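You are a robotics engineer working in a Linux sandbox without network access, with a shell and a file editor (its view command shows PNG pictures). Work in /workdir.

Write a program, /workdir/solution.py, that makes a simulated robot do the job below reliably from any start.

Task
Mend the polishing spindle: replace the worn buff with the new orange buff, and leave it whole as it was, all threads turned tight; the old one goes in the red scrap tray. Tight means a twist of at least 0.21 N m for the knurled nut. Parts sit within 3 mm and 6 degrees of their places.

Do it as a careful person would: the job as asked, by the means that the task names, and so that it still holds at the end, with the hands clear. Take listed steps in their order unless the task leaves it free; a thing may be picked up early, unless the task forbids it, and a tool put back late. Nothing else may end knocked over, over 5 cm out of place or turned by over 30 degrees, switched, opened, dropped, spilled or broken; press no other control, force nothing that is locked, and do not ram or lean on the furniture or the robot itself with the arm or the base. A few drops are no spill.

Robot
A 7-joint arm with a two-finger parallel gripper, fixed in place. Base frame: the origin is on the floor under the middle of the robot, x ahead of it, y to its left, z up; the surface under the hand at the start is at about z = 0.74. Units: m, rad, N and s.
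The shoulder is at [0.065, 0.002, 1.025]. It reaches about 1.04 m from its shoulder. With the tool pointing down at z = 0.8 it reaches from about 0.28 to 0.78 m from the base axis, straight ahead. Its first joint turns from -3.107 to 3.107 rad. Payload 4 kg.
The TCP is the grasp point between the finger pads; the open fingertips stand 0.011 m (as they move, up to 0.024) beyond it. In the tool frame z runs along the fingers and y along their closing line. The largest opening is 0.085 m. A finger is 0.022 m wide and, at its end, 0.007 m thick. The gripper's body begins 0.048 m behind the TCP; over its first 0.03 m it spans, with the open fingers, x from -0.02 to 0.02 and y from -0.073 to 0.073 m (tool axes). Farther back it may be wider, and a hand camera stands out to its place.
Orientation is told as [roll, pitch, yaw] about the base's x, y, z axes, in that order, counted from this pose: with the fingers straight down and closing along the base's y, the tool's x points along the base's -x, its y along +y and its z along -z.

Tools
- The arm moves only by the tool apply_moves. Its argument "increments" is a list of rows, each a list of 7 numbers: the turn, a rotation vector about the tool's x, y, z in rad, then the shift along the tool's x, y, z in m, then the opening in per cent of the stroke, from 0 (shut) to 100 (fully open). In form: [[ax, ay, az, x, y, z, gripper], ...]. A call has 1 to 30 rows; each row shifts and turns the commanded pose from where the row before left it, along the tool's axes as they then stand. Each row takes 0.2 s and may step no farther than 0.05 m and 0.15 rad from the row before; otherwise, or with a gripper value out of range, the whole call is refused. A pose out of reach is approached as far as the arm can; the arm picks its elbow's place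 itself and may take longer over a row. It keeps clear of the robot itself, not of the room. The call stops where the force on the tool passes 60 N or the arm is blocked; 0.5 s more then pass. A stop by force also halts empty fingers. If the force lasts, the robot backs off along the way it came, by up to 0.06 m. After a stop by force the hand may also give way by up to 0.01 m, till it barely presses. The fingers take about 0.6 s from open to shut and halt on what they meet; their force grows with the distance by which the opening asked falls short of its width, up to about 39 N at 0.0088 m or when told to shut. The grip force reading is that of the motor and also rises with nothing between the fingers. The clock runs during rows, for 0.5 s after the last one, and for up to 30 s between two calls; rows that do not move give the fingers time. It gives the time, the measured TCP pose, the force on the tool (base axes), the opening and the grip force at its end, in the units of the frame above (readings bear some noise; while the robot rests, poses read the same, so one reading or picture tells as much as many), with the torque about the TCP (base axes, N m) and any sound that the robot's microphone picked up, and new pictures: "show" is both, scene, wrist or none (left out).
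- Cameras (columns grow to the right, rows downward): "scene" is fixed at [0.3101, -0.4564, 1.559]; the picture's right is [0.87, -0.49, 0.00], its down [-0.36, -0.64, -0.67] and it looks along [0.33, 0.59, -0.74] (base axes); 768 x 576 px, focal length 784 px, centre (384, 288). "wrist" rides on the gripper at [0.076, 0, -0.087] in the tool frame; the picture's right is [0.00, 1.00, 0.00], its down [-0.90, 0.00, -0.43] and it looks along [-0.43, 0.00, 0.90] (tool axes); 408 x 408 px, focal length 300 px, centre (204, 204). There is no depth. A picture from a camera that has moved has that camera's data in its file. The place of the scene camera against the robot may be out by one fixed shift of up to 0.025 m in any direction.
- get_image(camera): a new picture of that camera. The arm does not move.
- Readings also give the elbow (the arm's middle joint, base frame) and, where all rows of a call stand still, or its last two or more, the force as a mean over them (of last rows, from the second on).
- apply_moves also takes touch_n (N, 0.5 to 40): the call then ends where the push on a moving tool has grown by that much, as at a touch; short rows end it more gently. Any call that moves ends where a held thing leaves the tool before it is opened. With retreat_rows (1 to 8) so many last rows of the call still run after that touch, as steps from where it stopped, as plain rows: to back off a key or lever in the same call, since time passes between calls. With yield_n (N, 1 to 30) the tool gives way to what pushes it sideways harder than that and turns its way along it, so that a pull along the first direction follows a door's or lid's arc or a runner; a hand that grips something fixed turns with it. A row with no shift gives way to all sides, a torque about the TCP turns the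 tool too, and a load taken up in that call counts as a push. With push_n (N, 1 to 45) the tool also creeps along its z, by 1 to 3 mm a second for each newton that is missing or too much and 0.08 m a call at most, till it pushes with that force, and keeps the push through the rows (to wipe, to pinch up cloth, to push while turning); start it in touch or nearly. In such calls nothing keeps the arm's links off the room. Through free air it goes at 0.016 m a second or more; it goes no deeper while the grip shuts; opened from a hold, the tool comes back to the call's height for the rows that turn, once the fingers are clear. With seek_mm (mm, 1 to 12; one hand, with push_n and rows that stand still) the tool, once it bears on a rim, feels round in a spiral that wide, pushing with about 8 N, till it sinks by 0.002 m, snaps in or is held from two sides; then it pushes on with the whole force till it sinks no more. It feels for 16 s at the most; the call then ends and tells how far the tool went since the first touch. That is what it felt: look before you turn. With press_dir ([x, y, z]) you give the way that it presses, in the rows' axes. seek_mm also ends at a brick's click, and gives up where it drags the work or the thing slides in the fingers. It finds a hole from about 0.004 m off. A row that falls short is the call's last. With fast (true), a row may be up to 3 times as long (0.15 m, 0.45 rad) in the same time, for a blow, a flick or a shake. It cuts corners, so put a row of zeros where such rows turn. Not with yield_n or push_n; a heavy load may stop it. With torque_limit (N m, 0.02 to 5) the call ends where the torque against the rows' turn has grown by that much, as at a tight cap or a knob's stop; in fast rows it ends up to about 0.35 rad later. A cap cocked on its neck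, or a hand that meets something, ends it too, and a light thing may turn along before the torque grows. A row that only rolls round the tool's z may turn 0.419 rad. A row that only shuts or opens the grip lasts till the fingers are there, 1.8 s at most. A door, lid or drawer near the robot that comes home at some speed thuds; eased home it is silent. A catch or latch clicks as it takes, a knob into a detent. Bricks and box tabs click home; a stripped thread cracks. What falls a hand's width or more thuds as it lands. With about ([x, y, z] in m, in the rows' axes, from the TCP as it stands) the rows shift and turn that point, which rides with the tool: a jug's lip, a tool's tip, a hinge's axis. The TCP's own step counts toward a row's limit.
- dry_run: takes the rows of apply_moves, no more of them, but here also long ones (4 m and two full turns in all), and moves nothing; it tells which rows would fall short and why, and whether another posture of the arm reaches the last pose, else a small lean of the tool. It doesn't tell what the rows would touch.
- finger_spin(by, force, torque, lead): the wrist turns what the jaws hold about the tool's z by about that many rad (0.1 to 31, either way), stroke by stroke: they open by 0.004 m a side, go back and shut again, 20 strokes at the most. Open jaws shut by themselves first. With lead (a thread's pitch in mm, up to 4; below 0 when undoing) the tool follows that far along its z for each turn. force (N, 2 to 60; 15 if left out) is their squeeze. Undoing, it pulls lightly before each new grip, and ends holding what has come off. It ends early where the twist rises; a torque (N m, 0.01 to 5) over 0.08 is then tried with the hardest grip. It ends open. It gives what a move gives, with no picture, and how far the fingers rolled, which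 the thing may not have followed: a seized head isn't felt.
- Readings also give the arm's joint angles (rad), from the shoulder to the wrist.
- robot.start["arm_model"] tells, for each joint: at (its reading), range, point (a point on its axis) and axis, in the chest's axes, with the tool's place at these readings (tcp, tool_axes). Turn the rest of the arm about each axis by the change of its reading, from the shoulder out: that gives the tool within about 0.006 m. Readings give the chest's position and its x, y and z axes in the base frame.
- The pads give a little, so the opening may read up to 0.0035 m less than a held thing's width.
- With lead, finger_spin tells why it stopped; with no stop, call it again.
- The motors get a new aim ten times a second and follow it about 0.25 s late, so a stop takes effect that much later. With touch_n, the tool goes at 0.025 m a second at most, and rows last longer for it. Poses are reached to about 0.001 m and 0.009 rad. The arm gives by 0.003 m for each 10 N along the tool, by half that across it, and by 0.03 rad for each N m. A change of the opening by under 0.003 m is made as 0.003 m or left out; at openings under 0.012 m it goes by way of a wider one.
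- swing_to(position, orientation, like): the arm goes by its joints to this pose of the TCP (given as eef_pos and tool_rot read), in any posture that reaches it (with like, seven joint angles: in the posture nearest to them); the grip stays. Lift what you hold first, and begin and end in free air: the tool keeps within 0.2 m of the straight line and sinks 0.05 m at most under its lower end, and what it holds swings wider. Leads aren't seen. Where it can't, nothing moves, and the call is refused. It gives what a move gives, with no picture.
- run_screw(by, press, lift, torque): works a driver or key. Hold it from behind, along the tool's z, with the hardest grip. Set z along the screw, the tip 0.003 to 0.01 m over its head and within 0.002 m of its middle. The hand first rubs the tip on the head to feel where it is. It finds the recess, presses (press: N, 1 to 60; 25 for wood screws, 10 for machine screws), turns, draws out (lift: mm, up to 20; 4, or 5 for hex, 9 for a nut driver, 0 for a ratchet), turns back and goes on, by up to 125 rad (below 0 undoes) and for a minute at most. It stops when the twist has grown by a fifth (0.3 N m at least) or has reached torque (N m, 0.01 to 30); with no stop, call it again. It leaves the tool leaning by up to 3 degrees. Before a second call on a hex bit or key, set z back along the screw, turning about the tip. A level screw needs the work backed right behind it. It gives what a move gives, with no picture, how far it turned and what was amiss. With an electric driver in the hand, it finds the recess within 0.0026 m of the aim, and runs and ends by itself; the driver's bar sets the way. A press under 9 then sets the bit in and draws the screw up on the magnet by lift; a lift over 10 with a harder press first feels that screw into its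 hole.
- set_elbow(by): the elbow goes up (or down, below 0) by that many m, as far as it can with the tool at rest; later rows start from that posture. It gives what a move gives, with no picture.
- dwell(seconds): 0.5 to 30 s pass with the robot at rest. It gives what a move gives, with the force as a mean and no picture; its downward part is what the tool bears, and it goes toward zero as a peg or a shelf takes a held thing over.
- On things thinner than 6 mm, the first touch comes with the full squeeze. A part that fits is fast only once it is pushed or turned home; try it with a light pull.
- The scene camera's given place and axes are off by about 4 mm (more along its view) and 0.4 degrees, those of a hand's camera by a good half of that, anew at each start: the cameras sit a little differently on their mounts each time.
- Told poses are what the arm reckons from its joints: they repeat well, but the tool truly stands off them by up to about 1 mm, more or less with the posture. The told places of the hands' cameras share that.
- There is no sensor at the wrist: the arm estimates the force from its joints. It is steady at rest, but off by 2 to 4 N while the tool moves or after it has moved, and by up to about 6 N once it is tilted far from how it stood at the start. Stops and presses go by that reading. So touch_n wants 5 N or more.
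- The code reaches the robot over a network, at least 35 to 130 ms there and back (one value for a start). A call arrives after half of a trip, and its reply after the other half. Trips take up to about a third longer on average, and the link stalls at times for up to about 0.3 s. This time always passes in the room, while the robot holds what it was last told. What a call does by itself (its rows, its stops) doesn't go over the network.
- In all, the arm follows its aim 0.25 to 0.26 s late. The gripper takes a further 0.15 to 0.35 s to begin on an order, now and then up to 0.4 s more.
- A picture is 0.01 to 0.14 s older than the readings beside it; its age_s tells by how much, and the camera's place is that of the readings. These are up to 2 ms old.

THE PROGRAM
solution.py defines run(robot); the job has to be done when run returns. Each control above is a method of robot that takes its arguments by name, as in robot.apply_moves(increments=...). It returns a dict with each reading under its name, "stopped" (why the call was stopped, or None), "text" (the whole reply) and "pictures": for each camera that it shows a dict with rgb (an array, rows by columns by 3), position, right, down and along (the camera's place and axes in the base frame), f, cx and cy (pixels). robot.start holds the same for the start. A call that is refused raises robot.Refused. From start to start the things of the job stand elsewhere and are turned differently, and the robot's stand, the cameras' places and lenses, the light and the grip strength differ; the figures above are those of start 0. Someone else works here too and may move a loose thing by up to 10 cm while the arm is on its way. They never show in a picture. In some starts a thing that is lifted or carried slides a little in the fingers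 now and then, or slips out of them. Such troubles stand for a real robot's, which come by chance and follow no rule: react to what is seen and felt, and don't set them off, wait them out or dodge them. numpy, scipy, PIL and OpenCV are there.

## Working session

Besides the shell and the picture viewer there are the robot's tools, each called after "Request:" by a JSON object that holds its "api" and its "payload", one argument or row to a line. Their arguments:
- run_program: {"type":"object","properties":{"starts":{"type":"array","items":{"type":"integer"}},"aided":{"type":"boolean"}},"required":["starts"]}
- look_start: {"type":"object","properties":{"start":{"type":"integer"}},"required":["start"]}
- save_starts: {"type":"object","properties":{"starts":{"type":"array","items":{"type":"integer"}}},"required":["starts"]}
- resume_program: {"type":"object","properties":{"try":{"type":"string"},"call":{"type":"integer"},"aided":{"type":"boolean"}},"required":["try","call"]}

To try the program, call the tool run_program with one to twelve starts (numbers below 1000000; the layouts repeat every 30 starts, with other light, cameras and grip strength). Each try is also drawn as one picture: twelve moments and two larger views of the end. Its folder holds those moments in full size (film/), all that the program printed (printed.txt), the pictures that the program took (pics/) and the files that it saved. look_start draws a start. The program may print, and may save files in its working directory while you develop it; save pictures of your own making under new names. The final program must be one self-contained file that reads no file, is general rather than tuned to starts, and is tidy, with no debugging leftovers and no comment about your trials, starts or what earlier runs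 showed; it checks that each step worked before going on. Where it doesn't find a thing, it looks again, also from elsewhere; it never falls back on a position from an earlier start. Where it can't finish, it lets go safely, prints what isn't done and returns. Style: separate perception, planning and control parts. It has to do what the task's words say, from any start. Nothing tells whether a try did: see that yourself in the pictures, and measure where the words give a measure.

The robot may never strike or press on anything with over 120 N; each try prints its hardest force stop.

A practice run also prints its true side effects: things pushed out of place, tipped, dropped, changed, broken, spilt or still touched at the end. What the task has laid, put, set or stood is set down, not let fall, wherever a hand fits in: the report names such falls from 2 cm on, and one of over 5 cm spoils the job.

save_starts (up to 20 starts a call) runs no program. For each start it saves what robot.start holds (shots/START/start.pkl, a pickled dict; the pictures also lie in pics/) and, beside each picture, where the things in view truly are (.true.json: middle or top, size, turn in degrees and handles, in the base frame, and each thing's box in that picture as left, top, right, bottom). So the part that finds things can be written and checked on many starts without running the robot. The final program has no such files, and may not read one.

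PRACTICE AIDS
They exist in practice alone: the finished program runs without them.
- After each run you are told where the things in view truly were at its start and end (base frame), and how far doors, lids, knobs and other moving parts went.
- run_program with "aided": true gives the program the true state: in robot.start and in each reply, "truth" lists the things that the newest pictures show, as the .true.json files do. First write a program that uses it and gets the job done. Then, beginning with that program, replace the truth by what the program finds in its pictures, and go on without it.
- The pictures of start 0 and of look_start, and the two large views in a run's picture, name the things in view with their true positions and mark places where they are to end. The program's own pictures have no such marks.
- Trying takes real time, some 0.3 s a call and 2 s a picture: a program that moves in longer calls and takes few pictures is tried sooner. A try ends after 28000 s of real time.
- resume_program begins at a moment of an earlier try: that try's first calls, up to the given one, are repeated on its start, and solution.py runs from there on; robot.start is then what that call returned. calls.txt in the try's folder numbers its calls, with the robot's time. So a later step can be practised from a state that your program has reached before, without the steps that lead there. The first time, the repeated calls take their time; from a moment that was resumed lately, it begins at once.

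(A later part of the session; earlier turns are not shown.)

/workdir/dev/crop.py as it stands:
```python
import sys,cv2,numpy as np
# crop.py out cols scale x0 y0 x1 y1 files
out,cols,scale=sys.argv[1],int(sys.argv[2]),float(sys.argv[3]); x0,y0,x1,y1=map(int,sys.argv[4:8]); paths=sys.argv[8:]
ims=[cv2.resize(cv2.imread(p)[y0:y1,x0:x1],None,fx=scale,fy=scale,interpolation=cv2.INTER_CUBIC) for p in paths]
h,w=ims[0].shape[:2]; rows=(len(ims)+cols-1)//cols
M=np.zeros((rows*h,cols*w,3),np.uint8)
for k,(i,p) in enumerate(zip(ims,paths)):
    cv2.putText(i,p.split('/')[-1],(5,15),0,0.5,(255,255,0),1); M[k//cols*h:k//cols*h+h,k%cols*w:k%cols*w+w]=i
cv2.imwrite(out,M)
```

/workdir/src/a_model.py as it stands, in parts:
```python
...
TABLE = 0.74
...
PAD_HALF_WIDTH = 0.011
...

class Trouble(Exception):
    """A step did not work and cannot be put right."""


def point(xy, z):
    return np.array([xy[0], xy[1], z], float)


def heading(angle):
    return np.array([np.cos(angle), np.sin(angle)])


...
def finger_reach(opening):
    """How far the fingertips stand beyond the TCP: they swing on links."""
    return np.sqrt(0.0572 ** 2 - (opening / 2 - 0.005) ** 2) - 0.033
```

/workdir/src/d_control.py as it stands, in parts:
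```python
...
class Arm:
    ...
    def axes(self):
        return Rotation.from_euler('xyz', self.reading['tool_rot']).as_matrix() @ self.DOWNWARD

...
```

View /workdir/dev/m0.png

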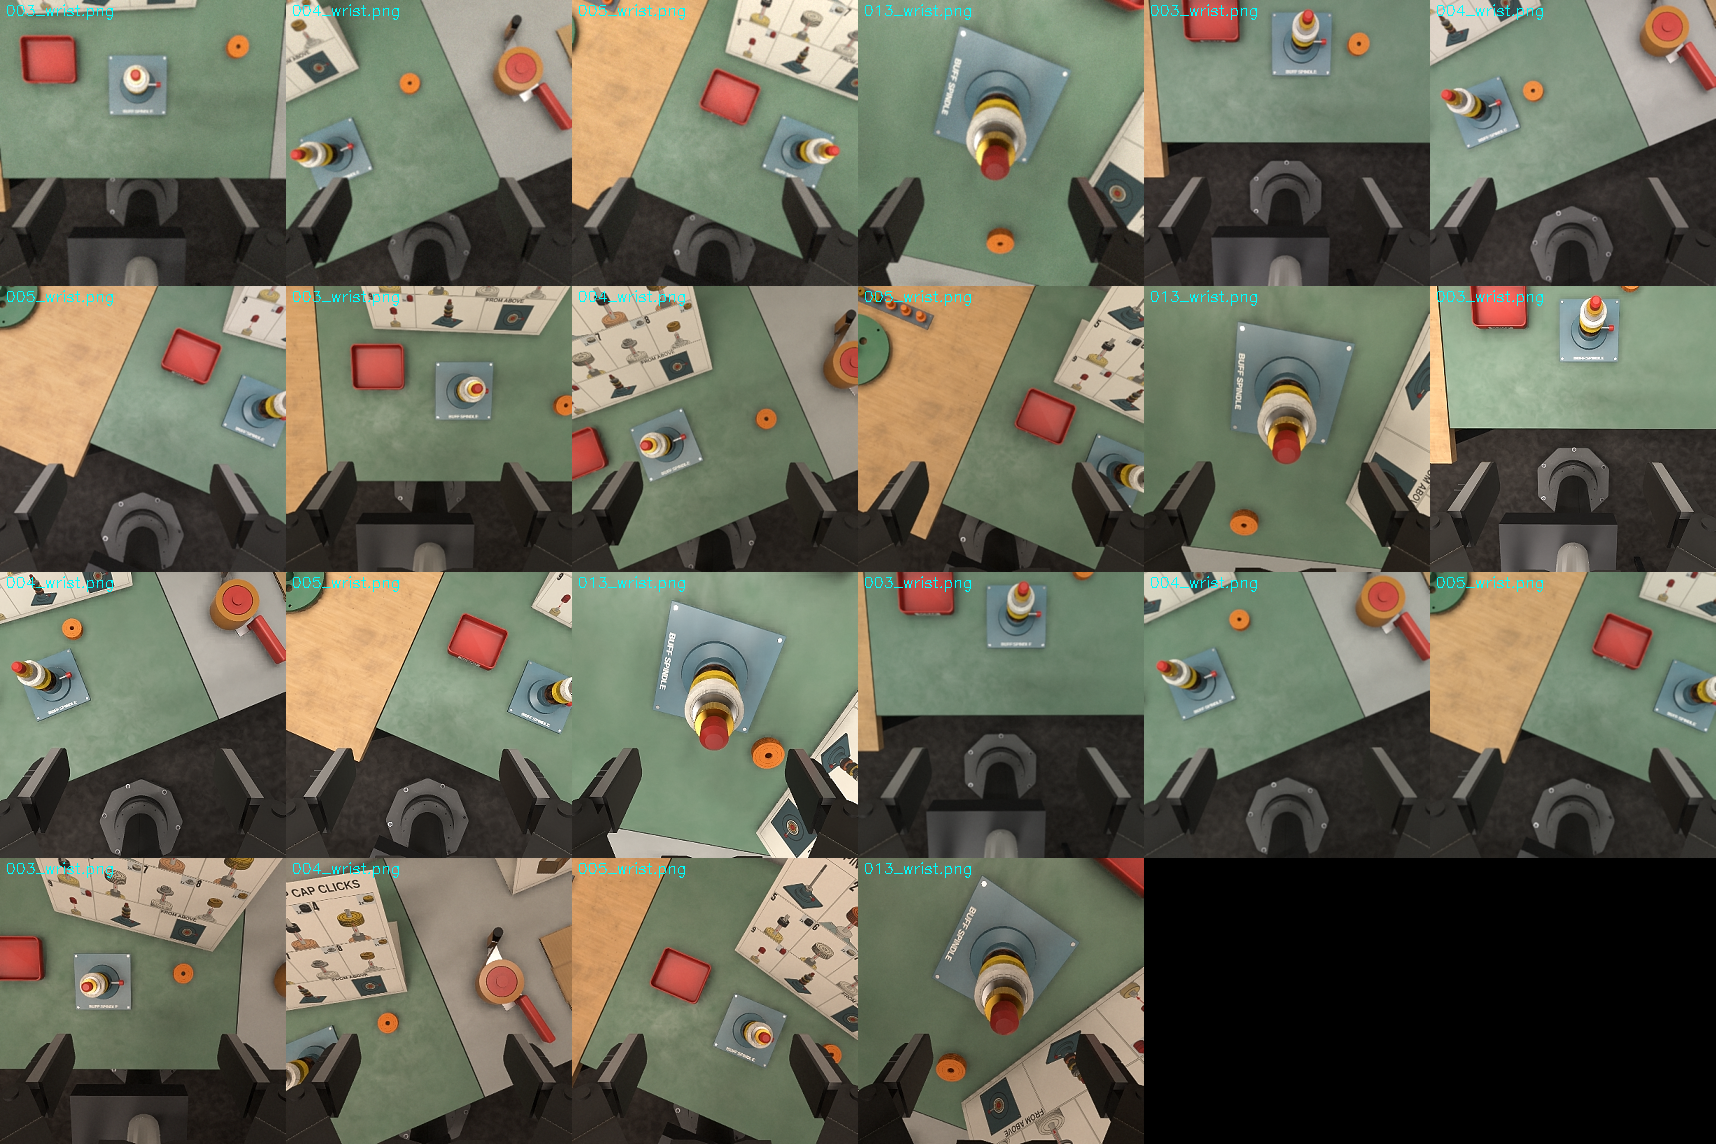

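```bash
cd /workdir; cat > dev/col.py <<'E'
import pickle,numpy as np,cv2,glob
def proj(P,p):
    d=np.array(p)-P['position']; z=d@P['along']; return np.array([P['cx']+P['f']*(d@P['right'])/z,P['cy']+P['f']*(d@P['down'])/z])
def matcol(rgb):
    f=cv2.GaussianBlur(rgb.astype('f'),(0,0),1.2); r,g,b=f[...,0],f[...,1],f[...,2]
    m=(g>1.05*r)&(g>1.08*b)&(g>50); return np.median(f[m],0),f
out={}
for s in (1,2,5,7,8,12,13,14,15,22,26,28):
    L=pickle.load(open(f'runs/014_start{s}/log.pkl','rb')); T={}
    for n,name,kw,rep in L:
        for t in rep.get('truth',[]): T[t['name']]=t
    c=np.array(T['red tip cap']['centre'][:2]); nb=np.array(T['new orange buff']['centre'][:2])
    for n,name,kw,rep in L:
        for cam,P in rep.get('pictures',{}).items():
            if cam!='wrist': continue
            m,f=matcol(P['rgb'])
            pts={'orange':[*(nb+[0.015,0]),0.756],'tray':[*(c+[0.06,0.22]),0.744],'plate':[*(c+[-0.04,0.06]),0.748],'plate2':[*(c+[0.05,-0.06]),0.748],'cap':[*c,0.914],'mat':[*(c+[-0.15,0.15]),0.74],'mat2':[*(c+[-0.1,-0.25]),0.74]}
            if n==13: pts={'cap':[*c,0.914],'nutTD':[*(c+[0.0,0.013]),0.893],'whiteTD':[*(c+[0,0.023]),0.868]}
            elif n>7: continue
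            for k,p in pts.items():
                u=proj(P,p)
                if 5<u[0]<400 and 5<u[1]<(245 if n<8 else 400):
                    v=f[int(u[1]),int(u[0])]; l=np.log((v+4)/(m+4)); out.setdefault(k,[]).append([l[0]-l[1],l[2]-l[1],l[1]])
            if n==2: print(s,m.round())
for k,v in out.items():
    v=np.array(v); print(k,len(v),*[np.percentile(v[:,i],[2,15,50,85,98]).round(2) for i in range(3)])
E
python3 dev/col.py; python3 - <<'E'
import pickle,numpy as np,cv2,json
import sys; sys.path.insert(0,'/workdir/dev')
def matcol(rgb):
    f=cv2.GaussianBlur(rgb.astype('f'),(0,0),1.2); r,g,b=f[...,0],f[...,1],f[...,2]
    m=(g>1.05*r)&(g>1.08*b)&(g>50); return np.median(f[m],0),f
for fn,pts in {'013_start0/pics/214':{'white':(50,190),'yellow':(145,20),'yside':(140,62),'flange':(265,160),'cap':(255,52),'spacer':(222,272),'matsh':(200,330),'floor':(400,150)},'013_start0/pics/195':{'nut':(380,180),'nutside':(370,198),'worn':(4,290),'yellow':(230,275),'finger':(110,300),'plate':(150,100)},'013_start0/pics/183':{'spacer':(225,268),'matsh':(204,320),'matsh2':(204,225)}}.items():
    m,f=matcol(cv2.imread(f'/workdir/runs/{fn}_wrist.png')[...,::-1])
    for k,(u,v) in pts.items():
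        l=np.log((f[v,u]+4)/(m+4)); print(k,f[v,u].round(),np.round([l[0]-l[1],l[2]-l[1],l[1]],2))
E
```

```text
1 [121. 144. 118.]
2 [119. 138. 118.]
5 [106. 118.  91.]
7 [130. 153. 128.]
8 [108. 125.  99.]
12 [142. 164. 137.]
13 [126. 147. 120.]
14 [121. 139. 112.]
15 [107. 130. 107.]
22 [128. 153. 124.]
26 [104. 115.  90.]
28 [127. 134. 100.]
orange 23 [0.65 0.68 0.72 0.76 0.77] [-0.79 -0.76 -0.7  -0.64 -0.57] [-0.13 -0.1  -0.06 -0.05 -0.03]
tray 26 [0.93 0.97 1.01 1.08 1.09] [0.07 0.07 0.09 0.1  0.11] [-0.52 -0.48 -0.41 -0.35 -0.28]
plate 43 [-0.05 -0.04 -0.    0.04  0.07] [0.2  0.2  0.21 0.22 0.23] [-0.03  0.02  0.08  0.14  0.2 ]
plate2 33 [-0.07 -0.07 -0.02  0.26  0.89] [-0.67 -0.02  0.22  0.23  0.24] [-0.68 -0.03  0.    0.11  0.38]
cap 37 [0.76 0.82 0.94 1.09 1.15] [0.04 0.07 0.1  0.12 0.12] [-0.51 -0.46 -0.31 -0.23 -0.17]
mat 40 [-0.    0.01  0.02  0.03  0.04] [-0.    0.    0.01  0.03  0.04] [-0.03  0.01  0.04  0.1   0.14]
mat2 30 [-0.01 -0.    0.    0.01  0.02] [-0.01 -0.01 -0.    0.01  0.02] [-0.16 -0.09 -0.04 -0.    0.01]
nutTD 12 [0.17 0.17 0.21 0.64 1.28] [-0.41 -0.31 -0.16  0.03  0.14] [-0.97 -0.11  0.5   0.66  0.72]
whiteTD 12 [0.1  0.2  0.23 0.24 0.25] [0.08 0.08 0.1  0.13 0.17] [-0.19 -0.01  0.07  0.14  0.2 ]
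white [240. 226. 200.] [0.22 0.13 0.62]
yellow [232. 186.  43.] [ 0.38 -1.15  0.43]
yside [128.  98.  16.] [ 0.41 -1.38 -0.19]
flange [169. 160. 146.] [0.21 0.16 0.28]
cap [198.  63.  52.] [ 1.27  0.07 -0.61]
spacer [87. 82. 75.] [ 0.21  0.16 -0.36]
matsh [84. 97. 76.] [ 0.01  0.01 -0.2 ]
floor [31. 27. 23.] [ 0.28  0.1  -1.39]
nut [124.  88.  22.] [ 0.48 -1.   -0.31]
nutside [57. 54. 11.] [ 0.2  -1.11 -0.78]
worn [25. 16. 11.] [ 0.55 -0.04 -1.84]
yellow [215. 169.  38.] [ 0.39 -1.17  0.32]
finger [41. 36. 19.] [ 0.28 -0.28 -1.16]
plate [105. 127. 125.] [-0.03  0.23  0.04]
spacer [66. 61. 56.] [ 0.22  0.16 -0.56]
matsh [53. 60. 47.] [ 0.03  0.02 -0.57]
matsh2 [77. 85. 67.] [ 0.05  0.03 -0.25]
```

```bash
cd /workdir; python3 dev/crop.py dev/m1.png 6 2.0 134 200 274 340 $(for s in 1 2 5 7 8 12 13 14 15 22 26 28; do ls runs/014_start$s/pics/*wrist.png | tail -1; done) $(for s in 1 2 5 7 8 12 13 14 15 22 26 28; do ls runs/014_start$s/pics/*wrist.png | tail -2 | head -1; done)
```

```text
(no output)
```

View /workdir/dev/m1.png

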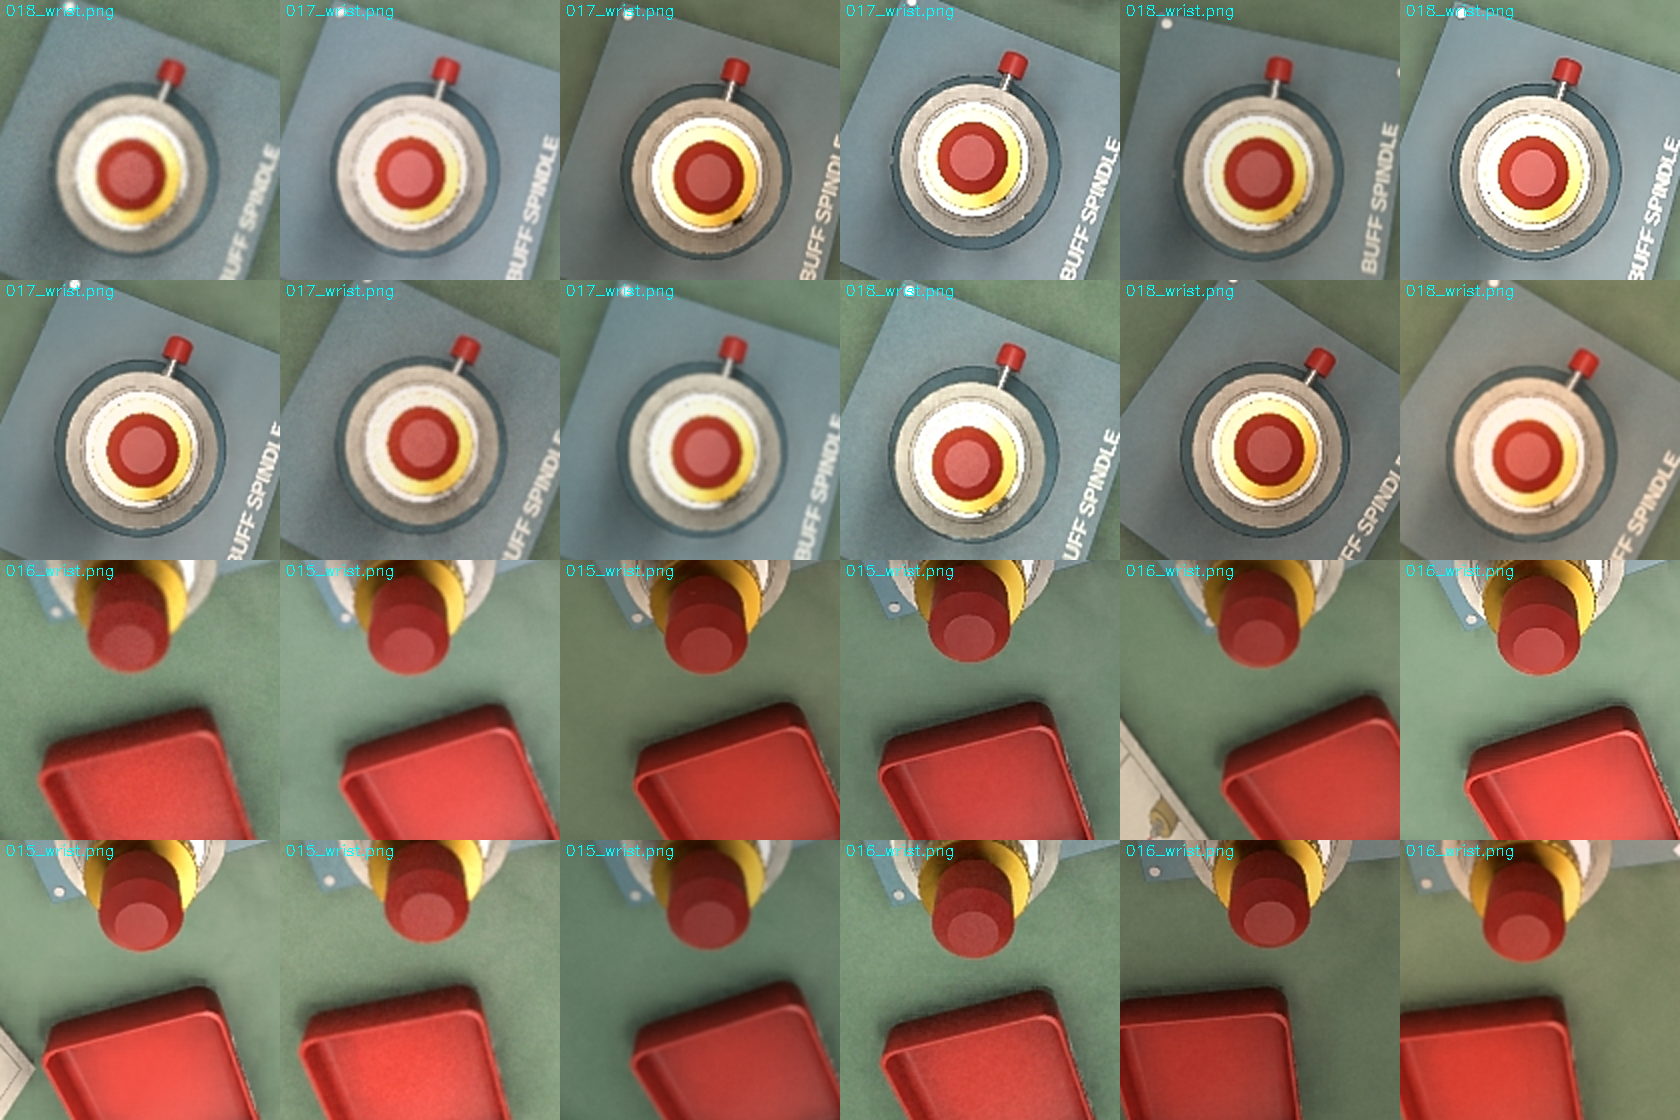

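```bash
cd /workdir; python3 - <<'E'
s=open('src/a_model.py').read()
s=s.replace('''class Trouble(Exception):''','''PLATE_SIZE, PLATE_TOP = (0.14, 0.15), TABLE + 0.008
TRAY_SIZE, TRAY_RIM, TRAY_FLOOR = (0.108, 0.128), TABLE + 0.028, TABLE + 0.004


@dataclass(frozen=True)
class Part:
    """A round part of the spindle. Heights count from its foot."""
    name: str
    colour: str
    radius: float
    rim: float              # height of the upper edge of its widest circle
    seat: float             # z of its foot on the spindle
    width: float            # between the fingers
    hold: float = 0.002     # height that the fingers reach down to
    soft: bool = False


def buff(name, colour, seat):
    return Part(name, colour, 0.026, 0.016, TABLE + seat, 0.052, soft=True)


def spacer(name, seat):
    return Part(name, 'black', 0.013, 0.014, TABLE + seat, 0.026)


CAP = Part('tip cap', 'red', 0.010, 0.014, TABLE + 0.155, 0.020)
NUT = Part('knurled nut', 'brass', 0.015, 0.012, TABLE + 0.141, 0.030)
FLANGE = Part('steel flange', 'steel', 0.019, 0.004, TABLE + 0.128, 0.022, hold=0.006)
STACK = [FLANGE, buff('white buff', 'white', 0.112), spacer('upper spacer', 0.098),
         buff('yellow buff', 'yellow', 0.082), spacer('lower spacer', 0.068)]
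WORN_BUFF = buff('worn buff', 'brown', 0.052)
NEW_BUFF = buff('new buff', 'orange', 0.052)


class Trouble(Exception):''')
open('src/a_model.py','w').write(s)
E
cat > src/b_perception.py <<'E'


# ------------------------------------------------------------------ perception

CELL = 0.002
GRID = np.stack(np.meshgrid(np.arange(0.15, 1.05, CELL), np.arange(-0.65, 0.65, CELL),
                            indexing='ij'), axis=-1)


def lifted(xy, z):
    return np.concatenate([xy, np.full(xy.shape[:-1] + (1,), z)], axis=-1)


class View:
    """A picture of the hand camera, with its pixels sorted by colour against the mat's."""

    def __init__(self, picture, tcp, tool_axes, gap, camera_shift, mat_tint=None):
        self.axes = np.array([picture['right'], picture['down'], picture['along']])
        self.origin = np.array(picture['position']) + camera_shift @ self.axes
        self.focal, self.centre = picture['f'], np.array([picture['cx'], picture['cy']]) - 0.5
        self.rgb = cv2.GaussianBlur(np.asarray(picture['rgb'], np.float32), (0, 0), 0.7)
        self.open = self._not_hand(tcp, tool_axes, gap)
        logs = np.log(cv2.GaussianBlur(self.rgb, (0, 0), 0.8) + 4)
        tint = logs[..., [0, 2]] - logs[..., [1]]
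        self.mat_tint = self._mat_tint(tint, logs[..., 1], mat_tint)
        self.colours = self._sort_colours(tint - self.mat_tint, logs[..., 1])

    def _not_hand(self, tcp, tool_axes, gap):
        rows, columns = np.indices(self.rgb.shape[:2])
        rays = np.dstack([columns - self.centre[0], rows - self.centre[1],
                          np.full(rows.shape, self.focal)]) @ self.axes @ tool_axes
        eye = (self.origin - tcp) @ tool_axes
        hidden = np.zeros(rows.shape, bool)
        for x in (PAD_HALF_WIDTH, -PAD_HALF_WIDTH):
            hit = eye + rays * ((x - eye[0]) / np.minimum(rays[..., :1], -1e-6))
            finger = (hit[..., 2] < finger_reach(gap) + 0.004) & (abs(hit[..., 1]) > gap / 2 - 0.002)
            hidden |= finger | (hit[..., 2] < -0.035)
        return ~hidden

    def _mat_tint(self, tint, light, known):
        """The commonest tint on the bench, or the one nearest to a known tint."""
        if known is None:
            bench = lifted(GRID[(abs(GRID - [0.55, 0.0]) < [0.2, 0.3]).all(axis=-1)][::9], TABLE)
            usable = (self.open & (light > np.log(50))).astype(np.float32)
            samples = self.sample(tint, bench)[self.sample(usable, bench) > 0.9]
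            known = np.median(samples, axis=0)
        near = self.open & (np.linalg.norm(tint - known, axis=-1) < 0.08)
        return np.median(tint[near], axis=0) if near.sum() > 2000 else known

    def _sort_colours(self, tint, light):
        warm, blue = tint[..., 0], tint[..., 1]
        mat = self.open & (np.hypot(warm, blue) < 0.10)
        light = light - (np.median(light[mat]) if mat.any() else np.log(120))
        plain = np.hypot(warm - 0.21, blue - 0.12) < 0.14
        glare = self.rgb[..., 1] > 215
        golden = (warm > 0.05) & (warm < 0.62) & (blue < -0.12)
        masks = {
            'mat': mat,
            'blue': np.hypot(warm + 0.03, blue - 0.22) < 0.12,
            'red': (warm > 0.62) & (blue > -0.25) & (light > -1.6),
            'orange': (warm > 0.54) & (blue < -0.3),
            'yellow': golden & (blue < -0.45),
            'brass': golden | (glare & ~mat),
            'steel': plain | (glare & ~mat),
            'white': (plain & (light > -0.2)) | (glare & ~mat),
            'black': plain & (light < 0.0),
            'brown': (warm > 0.25) & (warm < 0.95) & (blue > -0.6) & (light < -0.45),
        }
        masks['ground'] = masks['mat'] | masks['blue']
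        masks['open'] = self.open
        return {name: (mask & self.open).astype(np.float32) for name, mask in masks.items()}

    def sample(self, image, points):
        """The image's values where these points appear; zero outside the picture."""
        local = (points - self.origin) @ self.axes.T
        pixels = self.centre + self.focal * local[..., :2] / np.maximum(local[..., 2:], 1e-3)
        flat = np.clip(pixels, -10, 5000).astype(np.float32).reshape(-1, points.shape[-2], 2)
        values = cv2.remap(image, flat, None, cv2.INTER_LINEAR)
        return values.reshape(points.shape[:-1] + image.shape[2:])

    def plan(self, colour, z):
        """A colour's mask, laid on the grid at a height."""
        return self.sample(self.colours[colour], lifted(GRID, z))

    def pixel_size(self, position):
        return np.linalg.norm(position - self.origin) / self.focal


def ring_mean(plan, inner, outer):
    span = np.arange(-int(outer / CELL), int(outer / CELL) + 1) * CELL
    distance = np.hypot(*np.meshgrid(span, span))
    kernel = ((distance >= inner) & (distance <= outer)).astype(np.float32)
    return cv2.filter2D(plan, -1, kernel / kernel.sum(), borderType=cv2.BORDER_CONSTANT)


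def find_rectangle(views, colour, size, z):
    """The middle of a rectangle of this colour and size that stands on the mat, or None."""
    best, least = None, 0.03
    for view in views:
        mask = cv2.morphologyEx((view.plan(colour, z) > 0.5).astype(np.uint8), cv2.MORPH_OPEN,
                                np.ones((3, 3), np.uint8))
        mat = view.plan('mat', z)
        for outline in cv2.findContours(mask, cv2.RETR_EXTERNAL, cv2.CHAIN_APPROX_SIMPLE)[0]:
            (column, row), sides, angle = cv2.minAreaRect(outline)
            misfit = np.abs(np.sort(sides) * CELL - size).sum()
            if misfit < least:
                corners = cv2.boxPoints(((column, row), (sides[0] + 12, sides[1] + 12), angle))
                border = cv2.polylines(np.zeros_like(mask), [corners.astype(np.int32)], True, 1)
                if mat[border > 0].mean() > 0.4:
                    best, least = GRID[0, 0] + CELL * np.array([row, column]), misfit
    return best


def find_discs(view, part, foot=TABLE, on_ground=True):
    """(score, xy) of the patches that have the part's colour and about its size."""
    z = foot + 0.7 * part.rim
    own = view.plan(part.colour, z)
    around = view.plan('ground', z) if on_ground else view.plan('open', z) - own
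    band = part.radius + 0.003, part.radius + 0.008
    seen = np.maximum(ring_mean(view.plan('open', z), *band), 0.5)
    score = ring_mean(own, 0.5 * part.radius, part.radius - 0.001) * ring_mean(around, *band) / seen
    found = []
    while score.max() > 0.4 and len(found) < 5:
        cell = np.unravel_index(score.argmax(), score.shape)
        found.append((float(score[cell]), GRID[cell]))
        score[np.linalg.norm(GRID - GRID[cell], axis=-1) < 2 * part.radius] = 0
    return found


def fit_circle(view, guess, z, radius, reach, squeeze=np.eye(2)):
    """Fit a level circle to the picture's edges, within reach of a guess.

    Gives its middle, its radius and the share of its visible length that lies on an edge.
    """
    normals = heading(np.linspace(0, 2 * np.pi, 90, endpoint=False)).T @ squeeze
    pixel = view.pixel_size(point(guess, z))

    def contrast(centres, radii):
        inner, outer = (lifted(centres + (radii + side) * normals, z) for side in (-pixel, pixel))
        seen = view.sample(view.colours['open'], outer) > 0.9
        step = view.sample(view.rgb, outer) - view.sample(view.rgb, inner)
        return np.linalg.norm(step, axis=-1) * seen, seen

    span = np.arange(-reach, reach + 1e-9, pixel)
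    centres = guess + np.stack(np.meshgrid(span, span), axis=-1).reshape(-1, 1, 2)
    strength, seen = contrast(centres, radius)
    score = np.sqrt(np.minimum(strength, 60)).sum(axis=1) / np.maximum(seen.sum(axis=1), 20)
    centre = centres[score.argmax(), 0]

    offsets = np.linspace(-2.5, 2.5, 41) * pixel
    for _ in range(2):
        strength, seen = contrast(centre, radius + offsets[:, None, None])
        peak = strength.argmax(axis=0)
        edge = seen.all(axis=0) & (strength.max(axis=0) > 8) & (peak > 0) & (peak < 40)
        if edge.sum() < 10:
            return centre, radius, 0.0
        design = np.column_stack([normals, np.ones(len(normals))])[edge]
        found, weight = offsets[peak[edge]], np.ones(edge.sum())
        for _ in range(8):
            step = np.linalg.solve((design.T * weight) @ design + 0.05 * np.eye(3),
                                   (design.T * weight) @ found)
            misfit = (found - design @ step) / pixel
            weight = 1 / (1 + (misfit / 0.4) ** 2)
        centre, radius = centre + step[:2], radius + step[2]
    return centre, radius, (abs(misfit) < 0.7).sum() / max(seen.all(axis=0).sum(), 15)


def measure_part(view, part, guess, foot, reach=0.004, squeeze=np.eye(2)):
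    """The exact place of an upright part that is seen from above near a guess, or None."""
    z = foot + part.rim
    centre, radius, support = fit_circle(view, guess, z, part.radius, reach, squeeze)
    face = lifted(centre + 0.72 * part.radius * heading(np.linspace(0, 2 * np.pi, 40)).T, z)
    seen = view.sample(view.colours['open'], face).sum()
    share = view.sample(view.colours[part.colour], face).sum() / max(seen, 5)
    if support > 0.45 and share > 0.6 and abs(radius - part.radius) < 0.0006 + 0.06 * part.radius:
        return centre
    return None


def camera_error(views, sightings, z):
    """Where a point is and how far the camera is off its told place, from several sightings.

    The camera's error turns with the hand and the point does not, which sets the two apart.
    """
    design, seen = [], []
    for view, xy in zip(views, sightings):
        ray = point(xy, z) - view.origin
        slide = view.axes[:, :2] - np.outer(view.axes[:, 2], ray[:2] / ray[2])
        design.append(np.hstack([np.eye(2), -slide.T]))
        seen.append(xy)
    design.append(np.hstack([np.zeros((3, 2)), np.diag([0.02, 0.02, 0.3])]))
    seen.append(np.zeros(3))
    solution = np.linalg.lstsq(np.vstack(design), np.concatenate(seen), rcond=None)[0]
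    return solution[:2], solution[2:]
E
cat > dev/off.py <<'E'
import pickle,sys,time
exec(open('/workdir/src/a_model.py').read()+open('/workdir/src/b_perception.py').read())
np.set_printoptions(suppress=True,linewidth=200,precision=2)
D=np.diag([-1.,1,-1])
def load(run):
    L=pickle.load(open(f'/workdir/runs/{run}/log.pkl','rb')); T={}; out={}; last=None
    for n,name,kw,rep in L:
        for t in rep.get('truth',[]): T[t['name']]=t
        if 'eef_pos' in rep: last=rep
        if 'wrist' in rep.get('pictures',{}): out[n]=(rep['pictures']['wrist'],np.array(last['eef_pos']),Rotation.from_euler('xyz',last['tool_rot']).as_matrix()@D,last['finger_gap'])
    return out,T
def paint(v):
    col={'mat':(0,150,0),'blue':(200,80,0),'steel':(150,150,150),'black':(60,60,60),'white':(255,255,255),'brown':(20,60,110),'brass':(0,170,170),'yellow':(0,255,255),'orange':(0,130,255),'red':(0,0,255)}
    im=np.zeros(v.rgb.shape,np.uint8); im[v.open]=(255,0,255)
    for k,c in col.items(): im[v.colours[k]>0]=c
    return np.hstack([v.rgb[...,::-1].astype(np.uint8),im])
E
cat > dev/o1.py <<'E'
exec(open('/workdir/dev/off.py').read())
tiles=[]
for s in (1,2,5,7,8,12,13,14,15,22,26,28):
    P,T=load(f'014_start{s}'); c=np.array(T['red tip cap']['centre'][:2]); nb=np.array(T['new orange buff']['centre'][:2])
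    t0=time.time(); v0=View(*P[2],np.zeros(3)); V={n:View(*P[n],np.zeros(3),v0.mat_tint) for n in P}
    S=[V[n] for n in (2,3,4)]
    pl=find_rectangle(S,'blue',PLATE_SIZE,PLATE_TOP); tr=find_rectangle(S,'red',TRAY_SIZE,TRAY_RIM-0.005)
    print(s,'tint',v0.mat_tint,'spread',np.ptp([v.mat_tint for v in V.values()],axis=0),'plate',None if pl is None else (pl-c)*1e3,'tray',None if tr is None else (tr-c-[.06,.22])*1e3,[(round(sc,2),(xy-nb)*1e3) for v in S for sc,xy in find_discs(v,NEW_BUFF)],round(time.time()-t0,1))
    z=CAP.seat+CAP.rim; F=[fit_circle(V[n],c,z,CAP.radius,0.006) for n in (10,11,12,13)]
    ax,sh=camera_error([V[n] for n in (10,11,12)],[f[0] for f in F[:3]],z)
    V2={n:View(*P[n],sh,v0.mat_tint) for n in (10,11,12,13)}
    F2=[fit_circle(V2[n],c,z,CAP.radius,0.003) for n in V2]
    print('   axis',(ax-c)*1e3,'shift',sh*1e3,' | '.join(f'{(f[0]-ax)*1e3} r{f[1]*1e3:.1f} s{f[2]:.2f}' for f in F2),[(round(sc,2),(xy-c)*1e3) for sc,xy in find_discs(V[13],CAP,CAP.seat,False)])
    if s in (1,12,26,28): tiles.append(np.hstack([paint(V[3]),paint(V[13])]))
cv2.imwrite('/workdir/dev/m0.png',np.vstack(tiles))
E
python3 dev/o1.py
```

```text
1 tint [-0.16 -0.19] spread [0.02 0.02] plate [ 0. -5.] tray [ 0. -5.] [(0.53, array([ 3., -2.])), (0.48, array([-3.,  2.]))] 0.7
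   axis [ 0.7  -0.23] shift [ 2.96 -1.13  0.  ] [-0.05 -0.02] r9.8 s0.81 | [ 0.01 -0.02] r9.9 s0.67 | [-0.    0.03] r9.9 s0.87 | [ 0.06 -0.47] r9.6 s1.00 [(0.81, array([3., 2.]))]
2 tint [-0.14 -0.15] spread [0.02 0.02] plate [-3.  3.] tray [-3.  1.] [(0.58, array([-1.,  2.])), (0.59, array([-1.,  2.]))] 0.6
   axis [ 0.31 -0.44] shift [ 2.54 -1.45 -0.  ] [ 0.03 -0.09] r9.8 s0.70 | [0.1  0.08] r9.8 s0.86 | [-0.12  0.04] r9.8 s0.87 | [ 0.31 -0.49] r9.6 s1.00 [(0.89, array([3., 0.]))]
5 tint [-0.1  -0.25] spread [0.01 0.01] plate [-1. -3.] tray [ 0. -7.] [(0.57, array([ 2., -5.])), (0.64, array([-2., -3.]))] 0.5
   axis [ 0.66 -0.16] shift [-1.64 -1.48  0.  ] [0.03 0.08] r10.0 s0.87 | [-0.07 -0.01] r10.0 s0.81 | [ 0.07 -0.06] r10.0 s0.91 | [ 0.11 -0.32] r9.8 s1.00 [(0.81, array([-1.,  0.]))]
7 tint [-0.16 -0.17] spread [0.02 0.02] plate [2. 1.] tray [2. 2.] [(0.74, array([3., 3.])), (0.74, array([ 3., -1.]))] 0.5
   axis [0.54 0.33] shift [1.15 1.31 0.01] [-0.17 -0.14] r9.8 s0.87 | [ 0.24 -0.08] r9.9 s0.72 | [-0.08  0.23] r9.8 s0.89 | [ 1.12 -2.19] r9.8 s1.00 [(0.89, array([ 3., -2.]))]
8 tint [-0.13 -0.23] spread [0.02 0.01] plate [-1.  1.] tray [-2. -1.] [(0.68, array([-2.,  8.])), (0.6, array([-2.,  2.]))] 0.5
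   axis [0.72 0.78] shift [-0.03 -0.5   0.  ] [ 0.07 -0.02] r9.9 s0.90 | [-0.03  0.11] r9.9 s0.88 | [-0.06 -0.06] r9.9 s0.86 | [0.22 0.57] r9.7 s1.00 [(0.89, array([1., 2.]))]
12 tint [-0.14 -0.17] spread [0.03 0.03] plate [-2. -2.] tray [-4. -2.] [(0.55, array([ 0., -1.]))] 0.5
   axis [ 0.25 -0.76] shift [ 0.73 -1.    0.  ] [-0.01 -0.02] r9.9 s0.90 | [ 0.02 -0.  ] r9.9 s0.84 | [-0.01 -0.  ] r9.9 s0.90 | [0.53 0.33] r9.9 s1.00 [(0.93, array([1., 0.]))]
13 tint [-0.14 -0.19] spread [0.03 0.03] plate [2. 2.] tray [3. 2.] [(0.58, array([2., 6.])), (0.58, array([4., 0.]))] 0.5
   axis [1.34 0.25] shift [-0.48 -0.58 -0.01] [-0.15  0.05] r10.1 s0.88 | [ 0.05 -0.19] r10.1 s0.68 | [0.11 0.13] r10.1 s0.89 | [ 0.04 -0.27] r9.9 s1.00 [(0.97, array([1., 0.]))]
14 tint [-0.13 -0.2 ] spread [0.03 0.03] plate [2. 1.] tray [2. 1.] [(0.56, array([0., 2.])), (0.51, array([-2., -2.])), (0.43, array([-2.,  6.]))] 0.5
   axis [-0.23 -0.06] shift [-1.24  2.06  0.01] [-0.23 -0.01] r10.1 s0.87 | [ 0.13 -0.21] r10.1 s0.67 | [0.09 0.22] r10.2 s0.89 | [-0.27 -0.23] r9.9 s1.00 [(0.87, array([-1., -4.]))]
15 tint [-0.19 -0.18] spread [0.02 0.02] plate [0. 1.] tray [-1.  0.] [(0.5, array([ 5., -1.]))] 0.5
   axis [-0.03  1.22] shift [-1.93 -0.39  0.  ] [0.03 0.01] r10.0 s0.89 | [-0.06  0.03] r10.0 s0.78 | [ 0.02 -0.08] r10.0 s0.88 | [0.16 0.1 ] r9.7 s1.00 [(0.88, array([-1.,  0.]))]
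22 tint [-0.17 -0.2 ] spread [0.02 0.02] plate [-6.  3.] tray [-7. -0.] [(0.65, array([-7.,  2.])), (0.72, array([-5.,  4.]))] 0.5
   axis [-1.69  0.59] shift [ 3.13 -2.55 -0.  ] [ 0.07 -0.16] r10.0 s0.90 | [0.11 0.17] r10.0 s0.73 | [-0.17  0.  ] r9.9 s0.88 | [ 0.73 -0.49] r9.8 s1.00 [(0.91, array([1., 4.]))]
26 tint [-0.1  -0.23] spread [0.01 0.01] plate [ 1. -3.] tray [ 2. -3.] [(0.71, array([ 0., -3.])), (0.7, array([ 0., -3.]))] 0.5
   axis [0.16 0.4 ] shift [-2.11 -0.52 -0.02] [ 0.13 -0.12] r9.9 s0.88 | [0.03 0.21] r9.8 s0.66 | [-0.17 -0.09] r9.9 s0.87 | [ 0.45 -0.78] r9.8 s1.00 [(0.79, array([-1., -2.]))]
28 tint [-0.04 -0.28] spread [0.02 0.02] plate [-2.  4.] tray [-3.  3.] [(0.68, array([-2.,  4.])), (0.57, array([0., 4.])), (0.55, array([-6., 10.]))] 0.5
   axis [-0.11  1.63] shift [ 3.11 -2.09  0.  ] [-0.07  0.05] r9.9 s0.88 | [-0.02 -0.07] r10.0 s0.74 | [0.07 0.03] r10.0 s0.87 | [ 0.37 -1.78] r9.7 s1.00 [(0.86, array([3., 4.]))]
```

View /workdir/dev/m0.png

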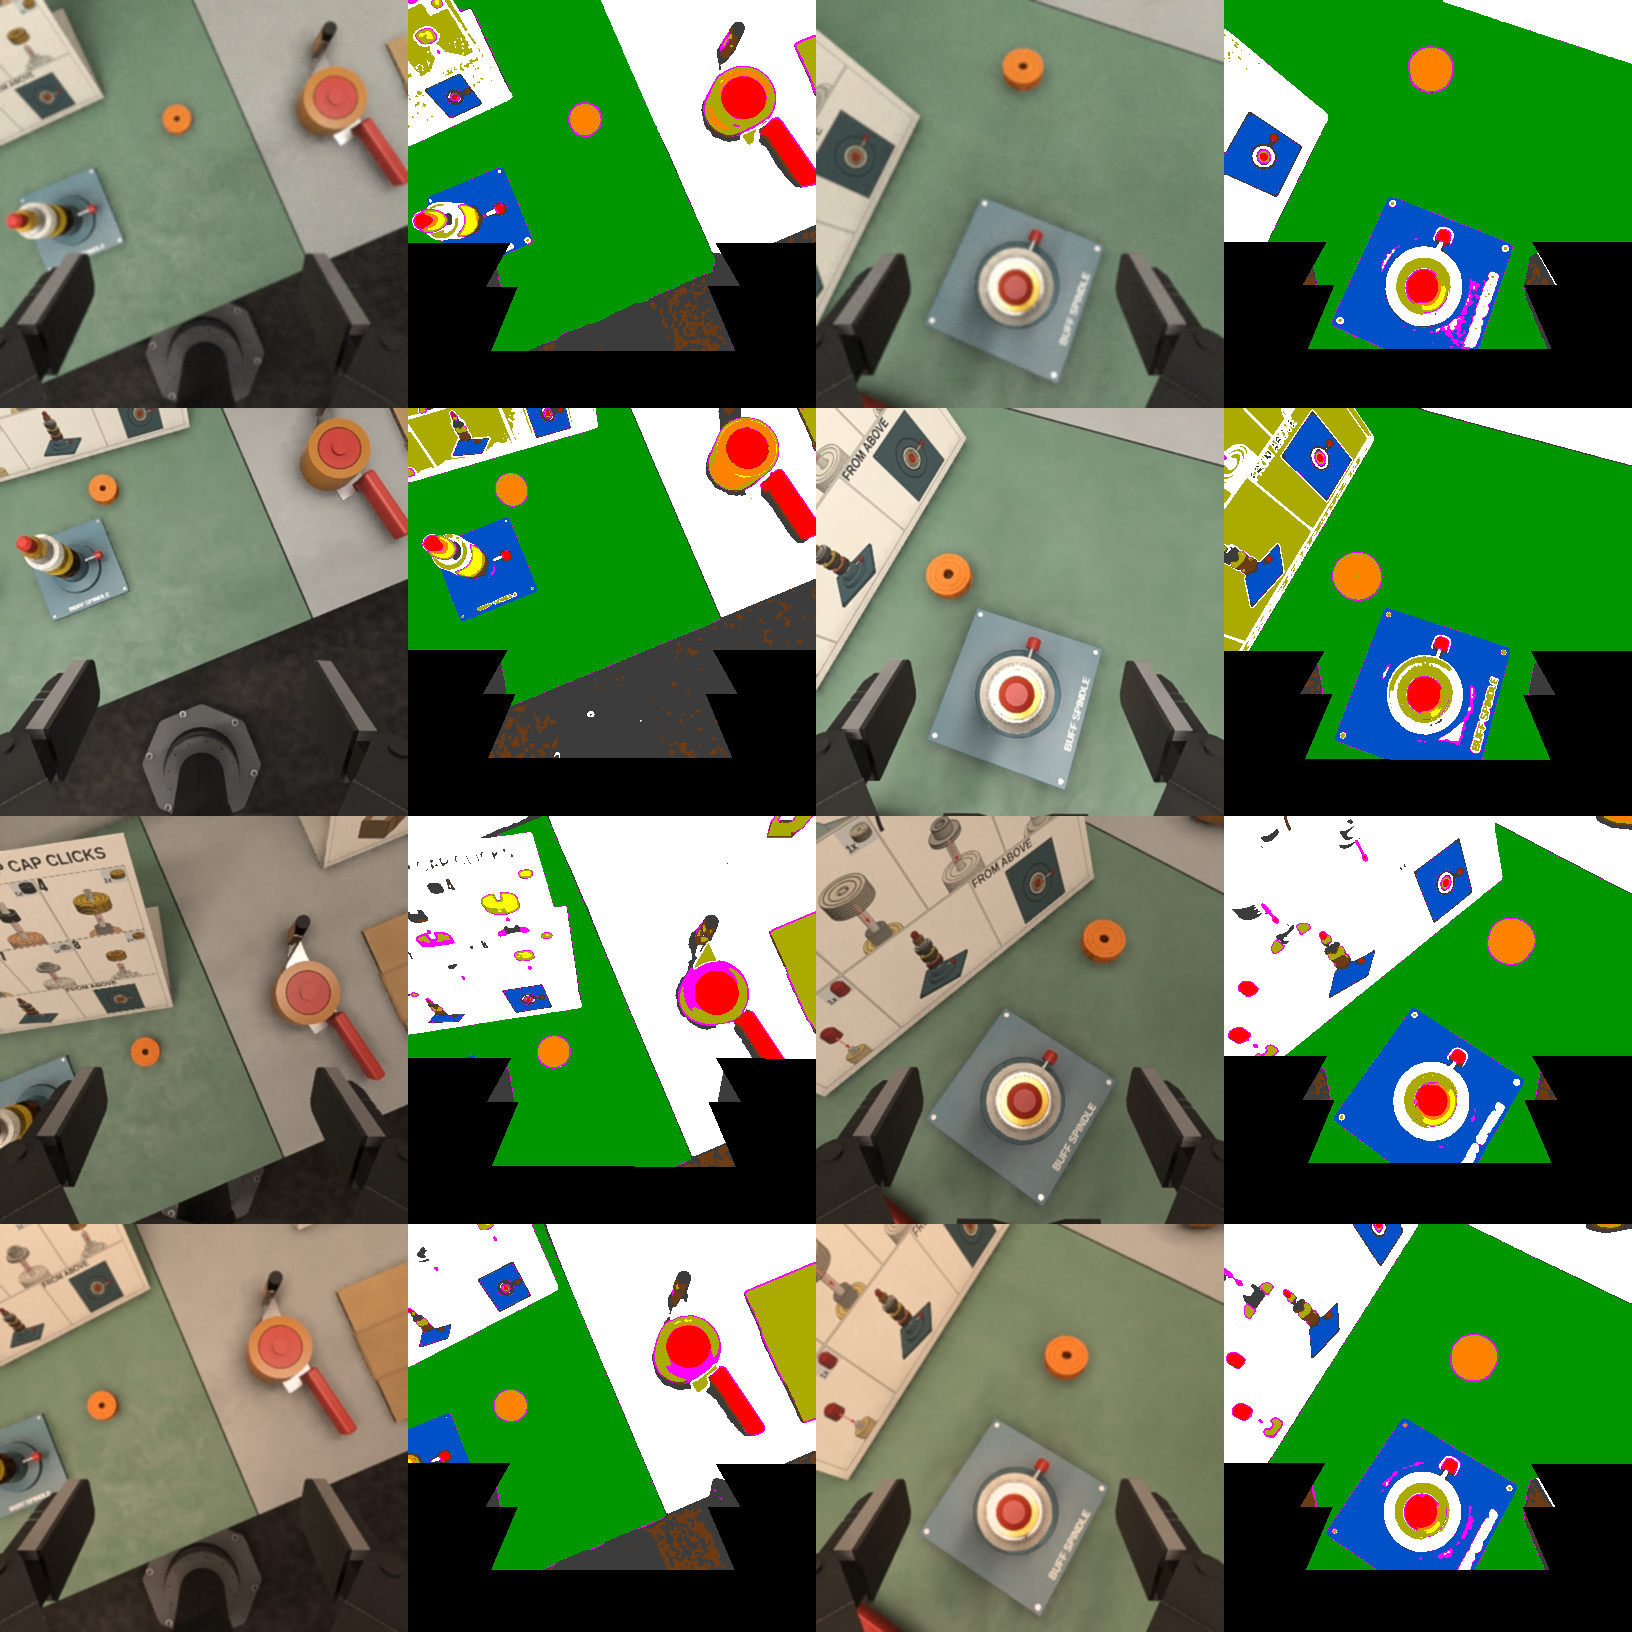

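```bash
cd /workdir; python3 - <<'E'
s=open('src/b_perception.py').read()
s=s.replace("for x in (PAD_HALF_WIDTH, -PAD_HALF_WIDTH):","for x in np.linspace(-PAD_HALF_WIDTH, PAD_HALF_WIDTH, 7):").replace("(hit[..., 2] < -0.035)","(hit[..., 2] < -0.048)")
s=s.replace("""    band = part.radius + 0.003, part.radius + 0.008
""","""    blur = 0.002 + 2.5 * (view.origin[2] - z) / view.focal
    band = part.radius + blur, part.radius + blur + 0.005
""")
open('src/b_perception.py','w').write(s)
E
cat > dev/o2.py <<'E'
exec(open('/workdir/dev/off.py').read())
parts={'black spacer':STACK[2],'yellow buff':STACK[3],'white buff':STACK[1],'steel flange':FLANGE,'worn buff':WORN_BUFF,'new orange buff':NEW_BUFF,'knurled nut':NUT,'red tip cap':CAP}
tint=None; tiles=[]
for run in ('008_start0','010_start0','011_start0','013_start0'):
    L=pickle.load(open(f'/workdir/runs/{run}/log.pkl','rb'))
    for i,(tag,rep) in enumerate(L):
        if 'wrist' not in rep.get('pictures',{}) or 'eef_pos' not in rep: continue
        R=Rotation.from_euler('xyz',rep['tool_rot']).as_matrix()@D
        v=View(rep['pictures']['wrist'],np.array(rep['eef_pos']),R,rep['finger_gap'],np.zeros(3),np.array([-0.15,-0.24]))
        for t in rep['truth']:
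            if t['name'] in parts and np.linalg.norm(np.array(t['centre'][:2])-v.origin[:2])<0.015 and abs(t['centre'][2]-rep['eef_pos'][2]+0.02)<0.06 and R[2,2]>-0.9:
                p=parts[t['name']]; c=np.array(t['centre'][:2]); foot=t['foot_top_z'][0]
                others=[u['centre'][2] for u in rep['truth'] if 'centre' in u and u['name'] in parts and np.linalg.norm(np.array(u['centre'][:2])-c)<0.01]
                if t['centre'][2]<max(others): continue
                y=R[:2,1]/np.linalg.norm(R[:2,1]); k=min(1,rep['finger_gap']/0.052) if p.soft else 1
                sq=np.eye(2)-(1-k)*np.outer(y,y)
                f=fit_circle(v,c,foot+p.rim,p.radius,0.004,sq); m=measure_part(v,p,c,foot,squeeze=sq)
                print(run[:3],i,t['name'][:8],'foot',foot,'gap',rep['finger_gap'],(f[0]-c)*1e3,'r%.1f s%.2f'%(f[1]*1e3,f[2]),'OK' if m is not None else 'FAIL',[(round(sc,2)) for sc,xy in find_discs(v,p)] if foot<0.75 else '')
E
python3 dev/o2.py
```

```text
008 9 steel fl foot 0.868 gap 0.0383 [ 0.56 -0.53] r18.3 s1.00 OK 
008 10 steel fl foot 0.868 gap 0.0383 [ 1.1  -1.19] r18.9 s0.49 OK 
008 11 steel fl foot 0.868 gap 0.0215 [ 0.88 -1.24] r18.9 s0.89 OK 
008 12 steel fl foot 0.916 gap 0.0215 [-0.02  0.26] r18.8 s0.68 OK 
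008 16 steel fl foot 0.74 gap 0.0383 [ 0.31 -0.4 ] r18.1 s1.00 OK [0.99]
008 17 steel fl foot 0.74 gap 0.0383 [ 0.23 -0.58] r18.4 s1.00 OK [1.0, 0.53]
008 20 white bu foot 0.852 gap 0.0684 [ 0.67 -0.59] r24.4 s0.93 OK 
008 21 white bu foot 0.852 gap 0.042 [-0.15  0.58] r25.8 s0.49 OK 
008 22 white bu foot 0.852 gap 0.0423 [0.04 0.31] r25.5 s0.52 OK 
010 0 white bu foot 0.852 gap 0.0684 [ 0.44 -0.57] r24.4 s0.97 OK 
010 1 white bu foot 0.852 gap 0.0493 [ 0.38 -0.75] r24.6 s0.90 OK 
010 2 white bu foot 0.92 gap 0.0493 [0.36 1.21] r25.8 s0.45 FAIL 
010 4 white bu foot 0.747 gap 0.0493 [ 0.72 -1.12] r24.6 s0.77 OK [0.95]
010 6 white bu foot 0.74 gap 0.0673 [ 0.74 -1.28] r24.4 s1.00 OK [1.0]
010 7 white bu foot 0.74 gap 0.0673 [ 0.44 -1.34] r24.8 s1.00 OK [1.0]
010 10 black sp foot 0.838 gap 0.0441 [ 0.63 -0.56] r12.5 s0.90 OK 
010 11 black sp foot 0.838 gap 0.0252 [ 0.63 -0.44] r12.5 s0.79 OK 
010 12 black sp foot 0.921 gap 0.0252 [ 1.63 -1.57] r13.4 s0.79 OK 
010 14 black sp foot 0.747 gap 0.0252 [-0.2  -1.46] r12.2 s0.91 OK [0.76]
010 16 black sp foot 0.74 gap 0.0444 [ 0.1  -1.48] r12.2 s0.71 OK [0.99]
010 17 black sp foot 0.74 gap 0.0444 [-0.17 -2.07] r12.3 s0.79 OK [1.0, 0.44, 0.44, 0.4]
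010 20 yellow b foot 0.822 gap 0.0673 [-0.41  0.89] r25.9 s0.52 OK 
010 21 yellow b foot 0.822 gap 0.0487 [0.16 1.04] r26.1 s0.66 OK 
010 22 yellow b foot 0.92 gap 0.0487 [-0.38  1.56] r26.2 s0.43 FAIL 
010 24 yellow b foot 0.748 gap 0.0487 [ 0.09 -1.17] r25.0 s0.52 OK [0.95]
010 26 yellow b foot 0.74 gap 0.0667 [ 0.19 -0.62] r24.4 s1.00 OK [0.99]
010 27 yellow b foot 0.74 gap 0.0667 [-0.19 -0.57] r24.8 s1.00 OK [1.0]
010 30 black sp foot 0.808 gap 0.0435 [ 0.76 -0.08] r12.1 s0.64 OK 
010 31 black sp foot 0.808 gap 0.0255 [ 0.64 -0.34] r12.2 s0.52 OK 
010 32 black sp foot 0.92 gap 0.0255 [ 1.2  -0.65] r13.2 s0.77 OK 
010 34 black sp foot 0.749 gap 0.0255 [-0.02 -0.94] r12.3 s0.94 OK [0.8]
010 36 black sp foot 0.74 gap 0.0444 [ 0.51 -1.5 ] r12.3 s0.80 OK [1.0]
010 37 black sp foot 0.74 gap 0.0444 [ 0.49 -1.66] r12.5 s0.70 OK [1.0, 0.59]
010 40 worn buf foot 0.792 gap 0.0673 [-1.84 -2.14] r26.4 s0.40 FAIL 
010 41 worn buf foot 0.792 gap 0.0487 [ 1.01 -2.  ] r25.9 s0.54 OK 
010 42 worn buf foot 0.801 gap 0.0487 [ 0.78 -1.61] r25.8 s0.64 OK Traceback (most recent call last):
  File "/workdir/dev/o2.py", line 5, in <module>
    L=pickle.load(open(f'/workdir/runs/{run}/log.pkl','rb'))
                  ~~~~^^^^^^^^^^^^^^^^^^^^^^^^^^^^^^^^^^^^^
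FileNotFoundError: [Errno 2] No such file or directory: '/workdir/runs/011_start0/log.pkl'
```

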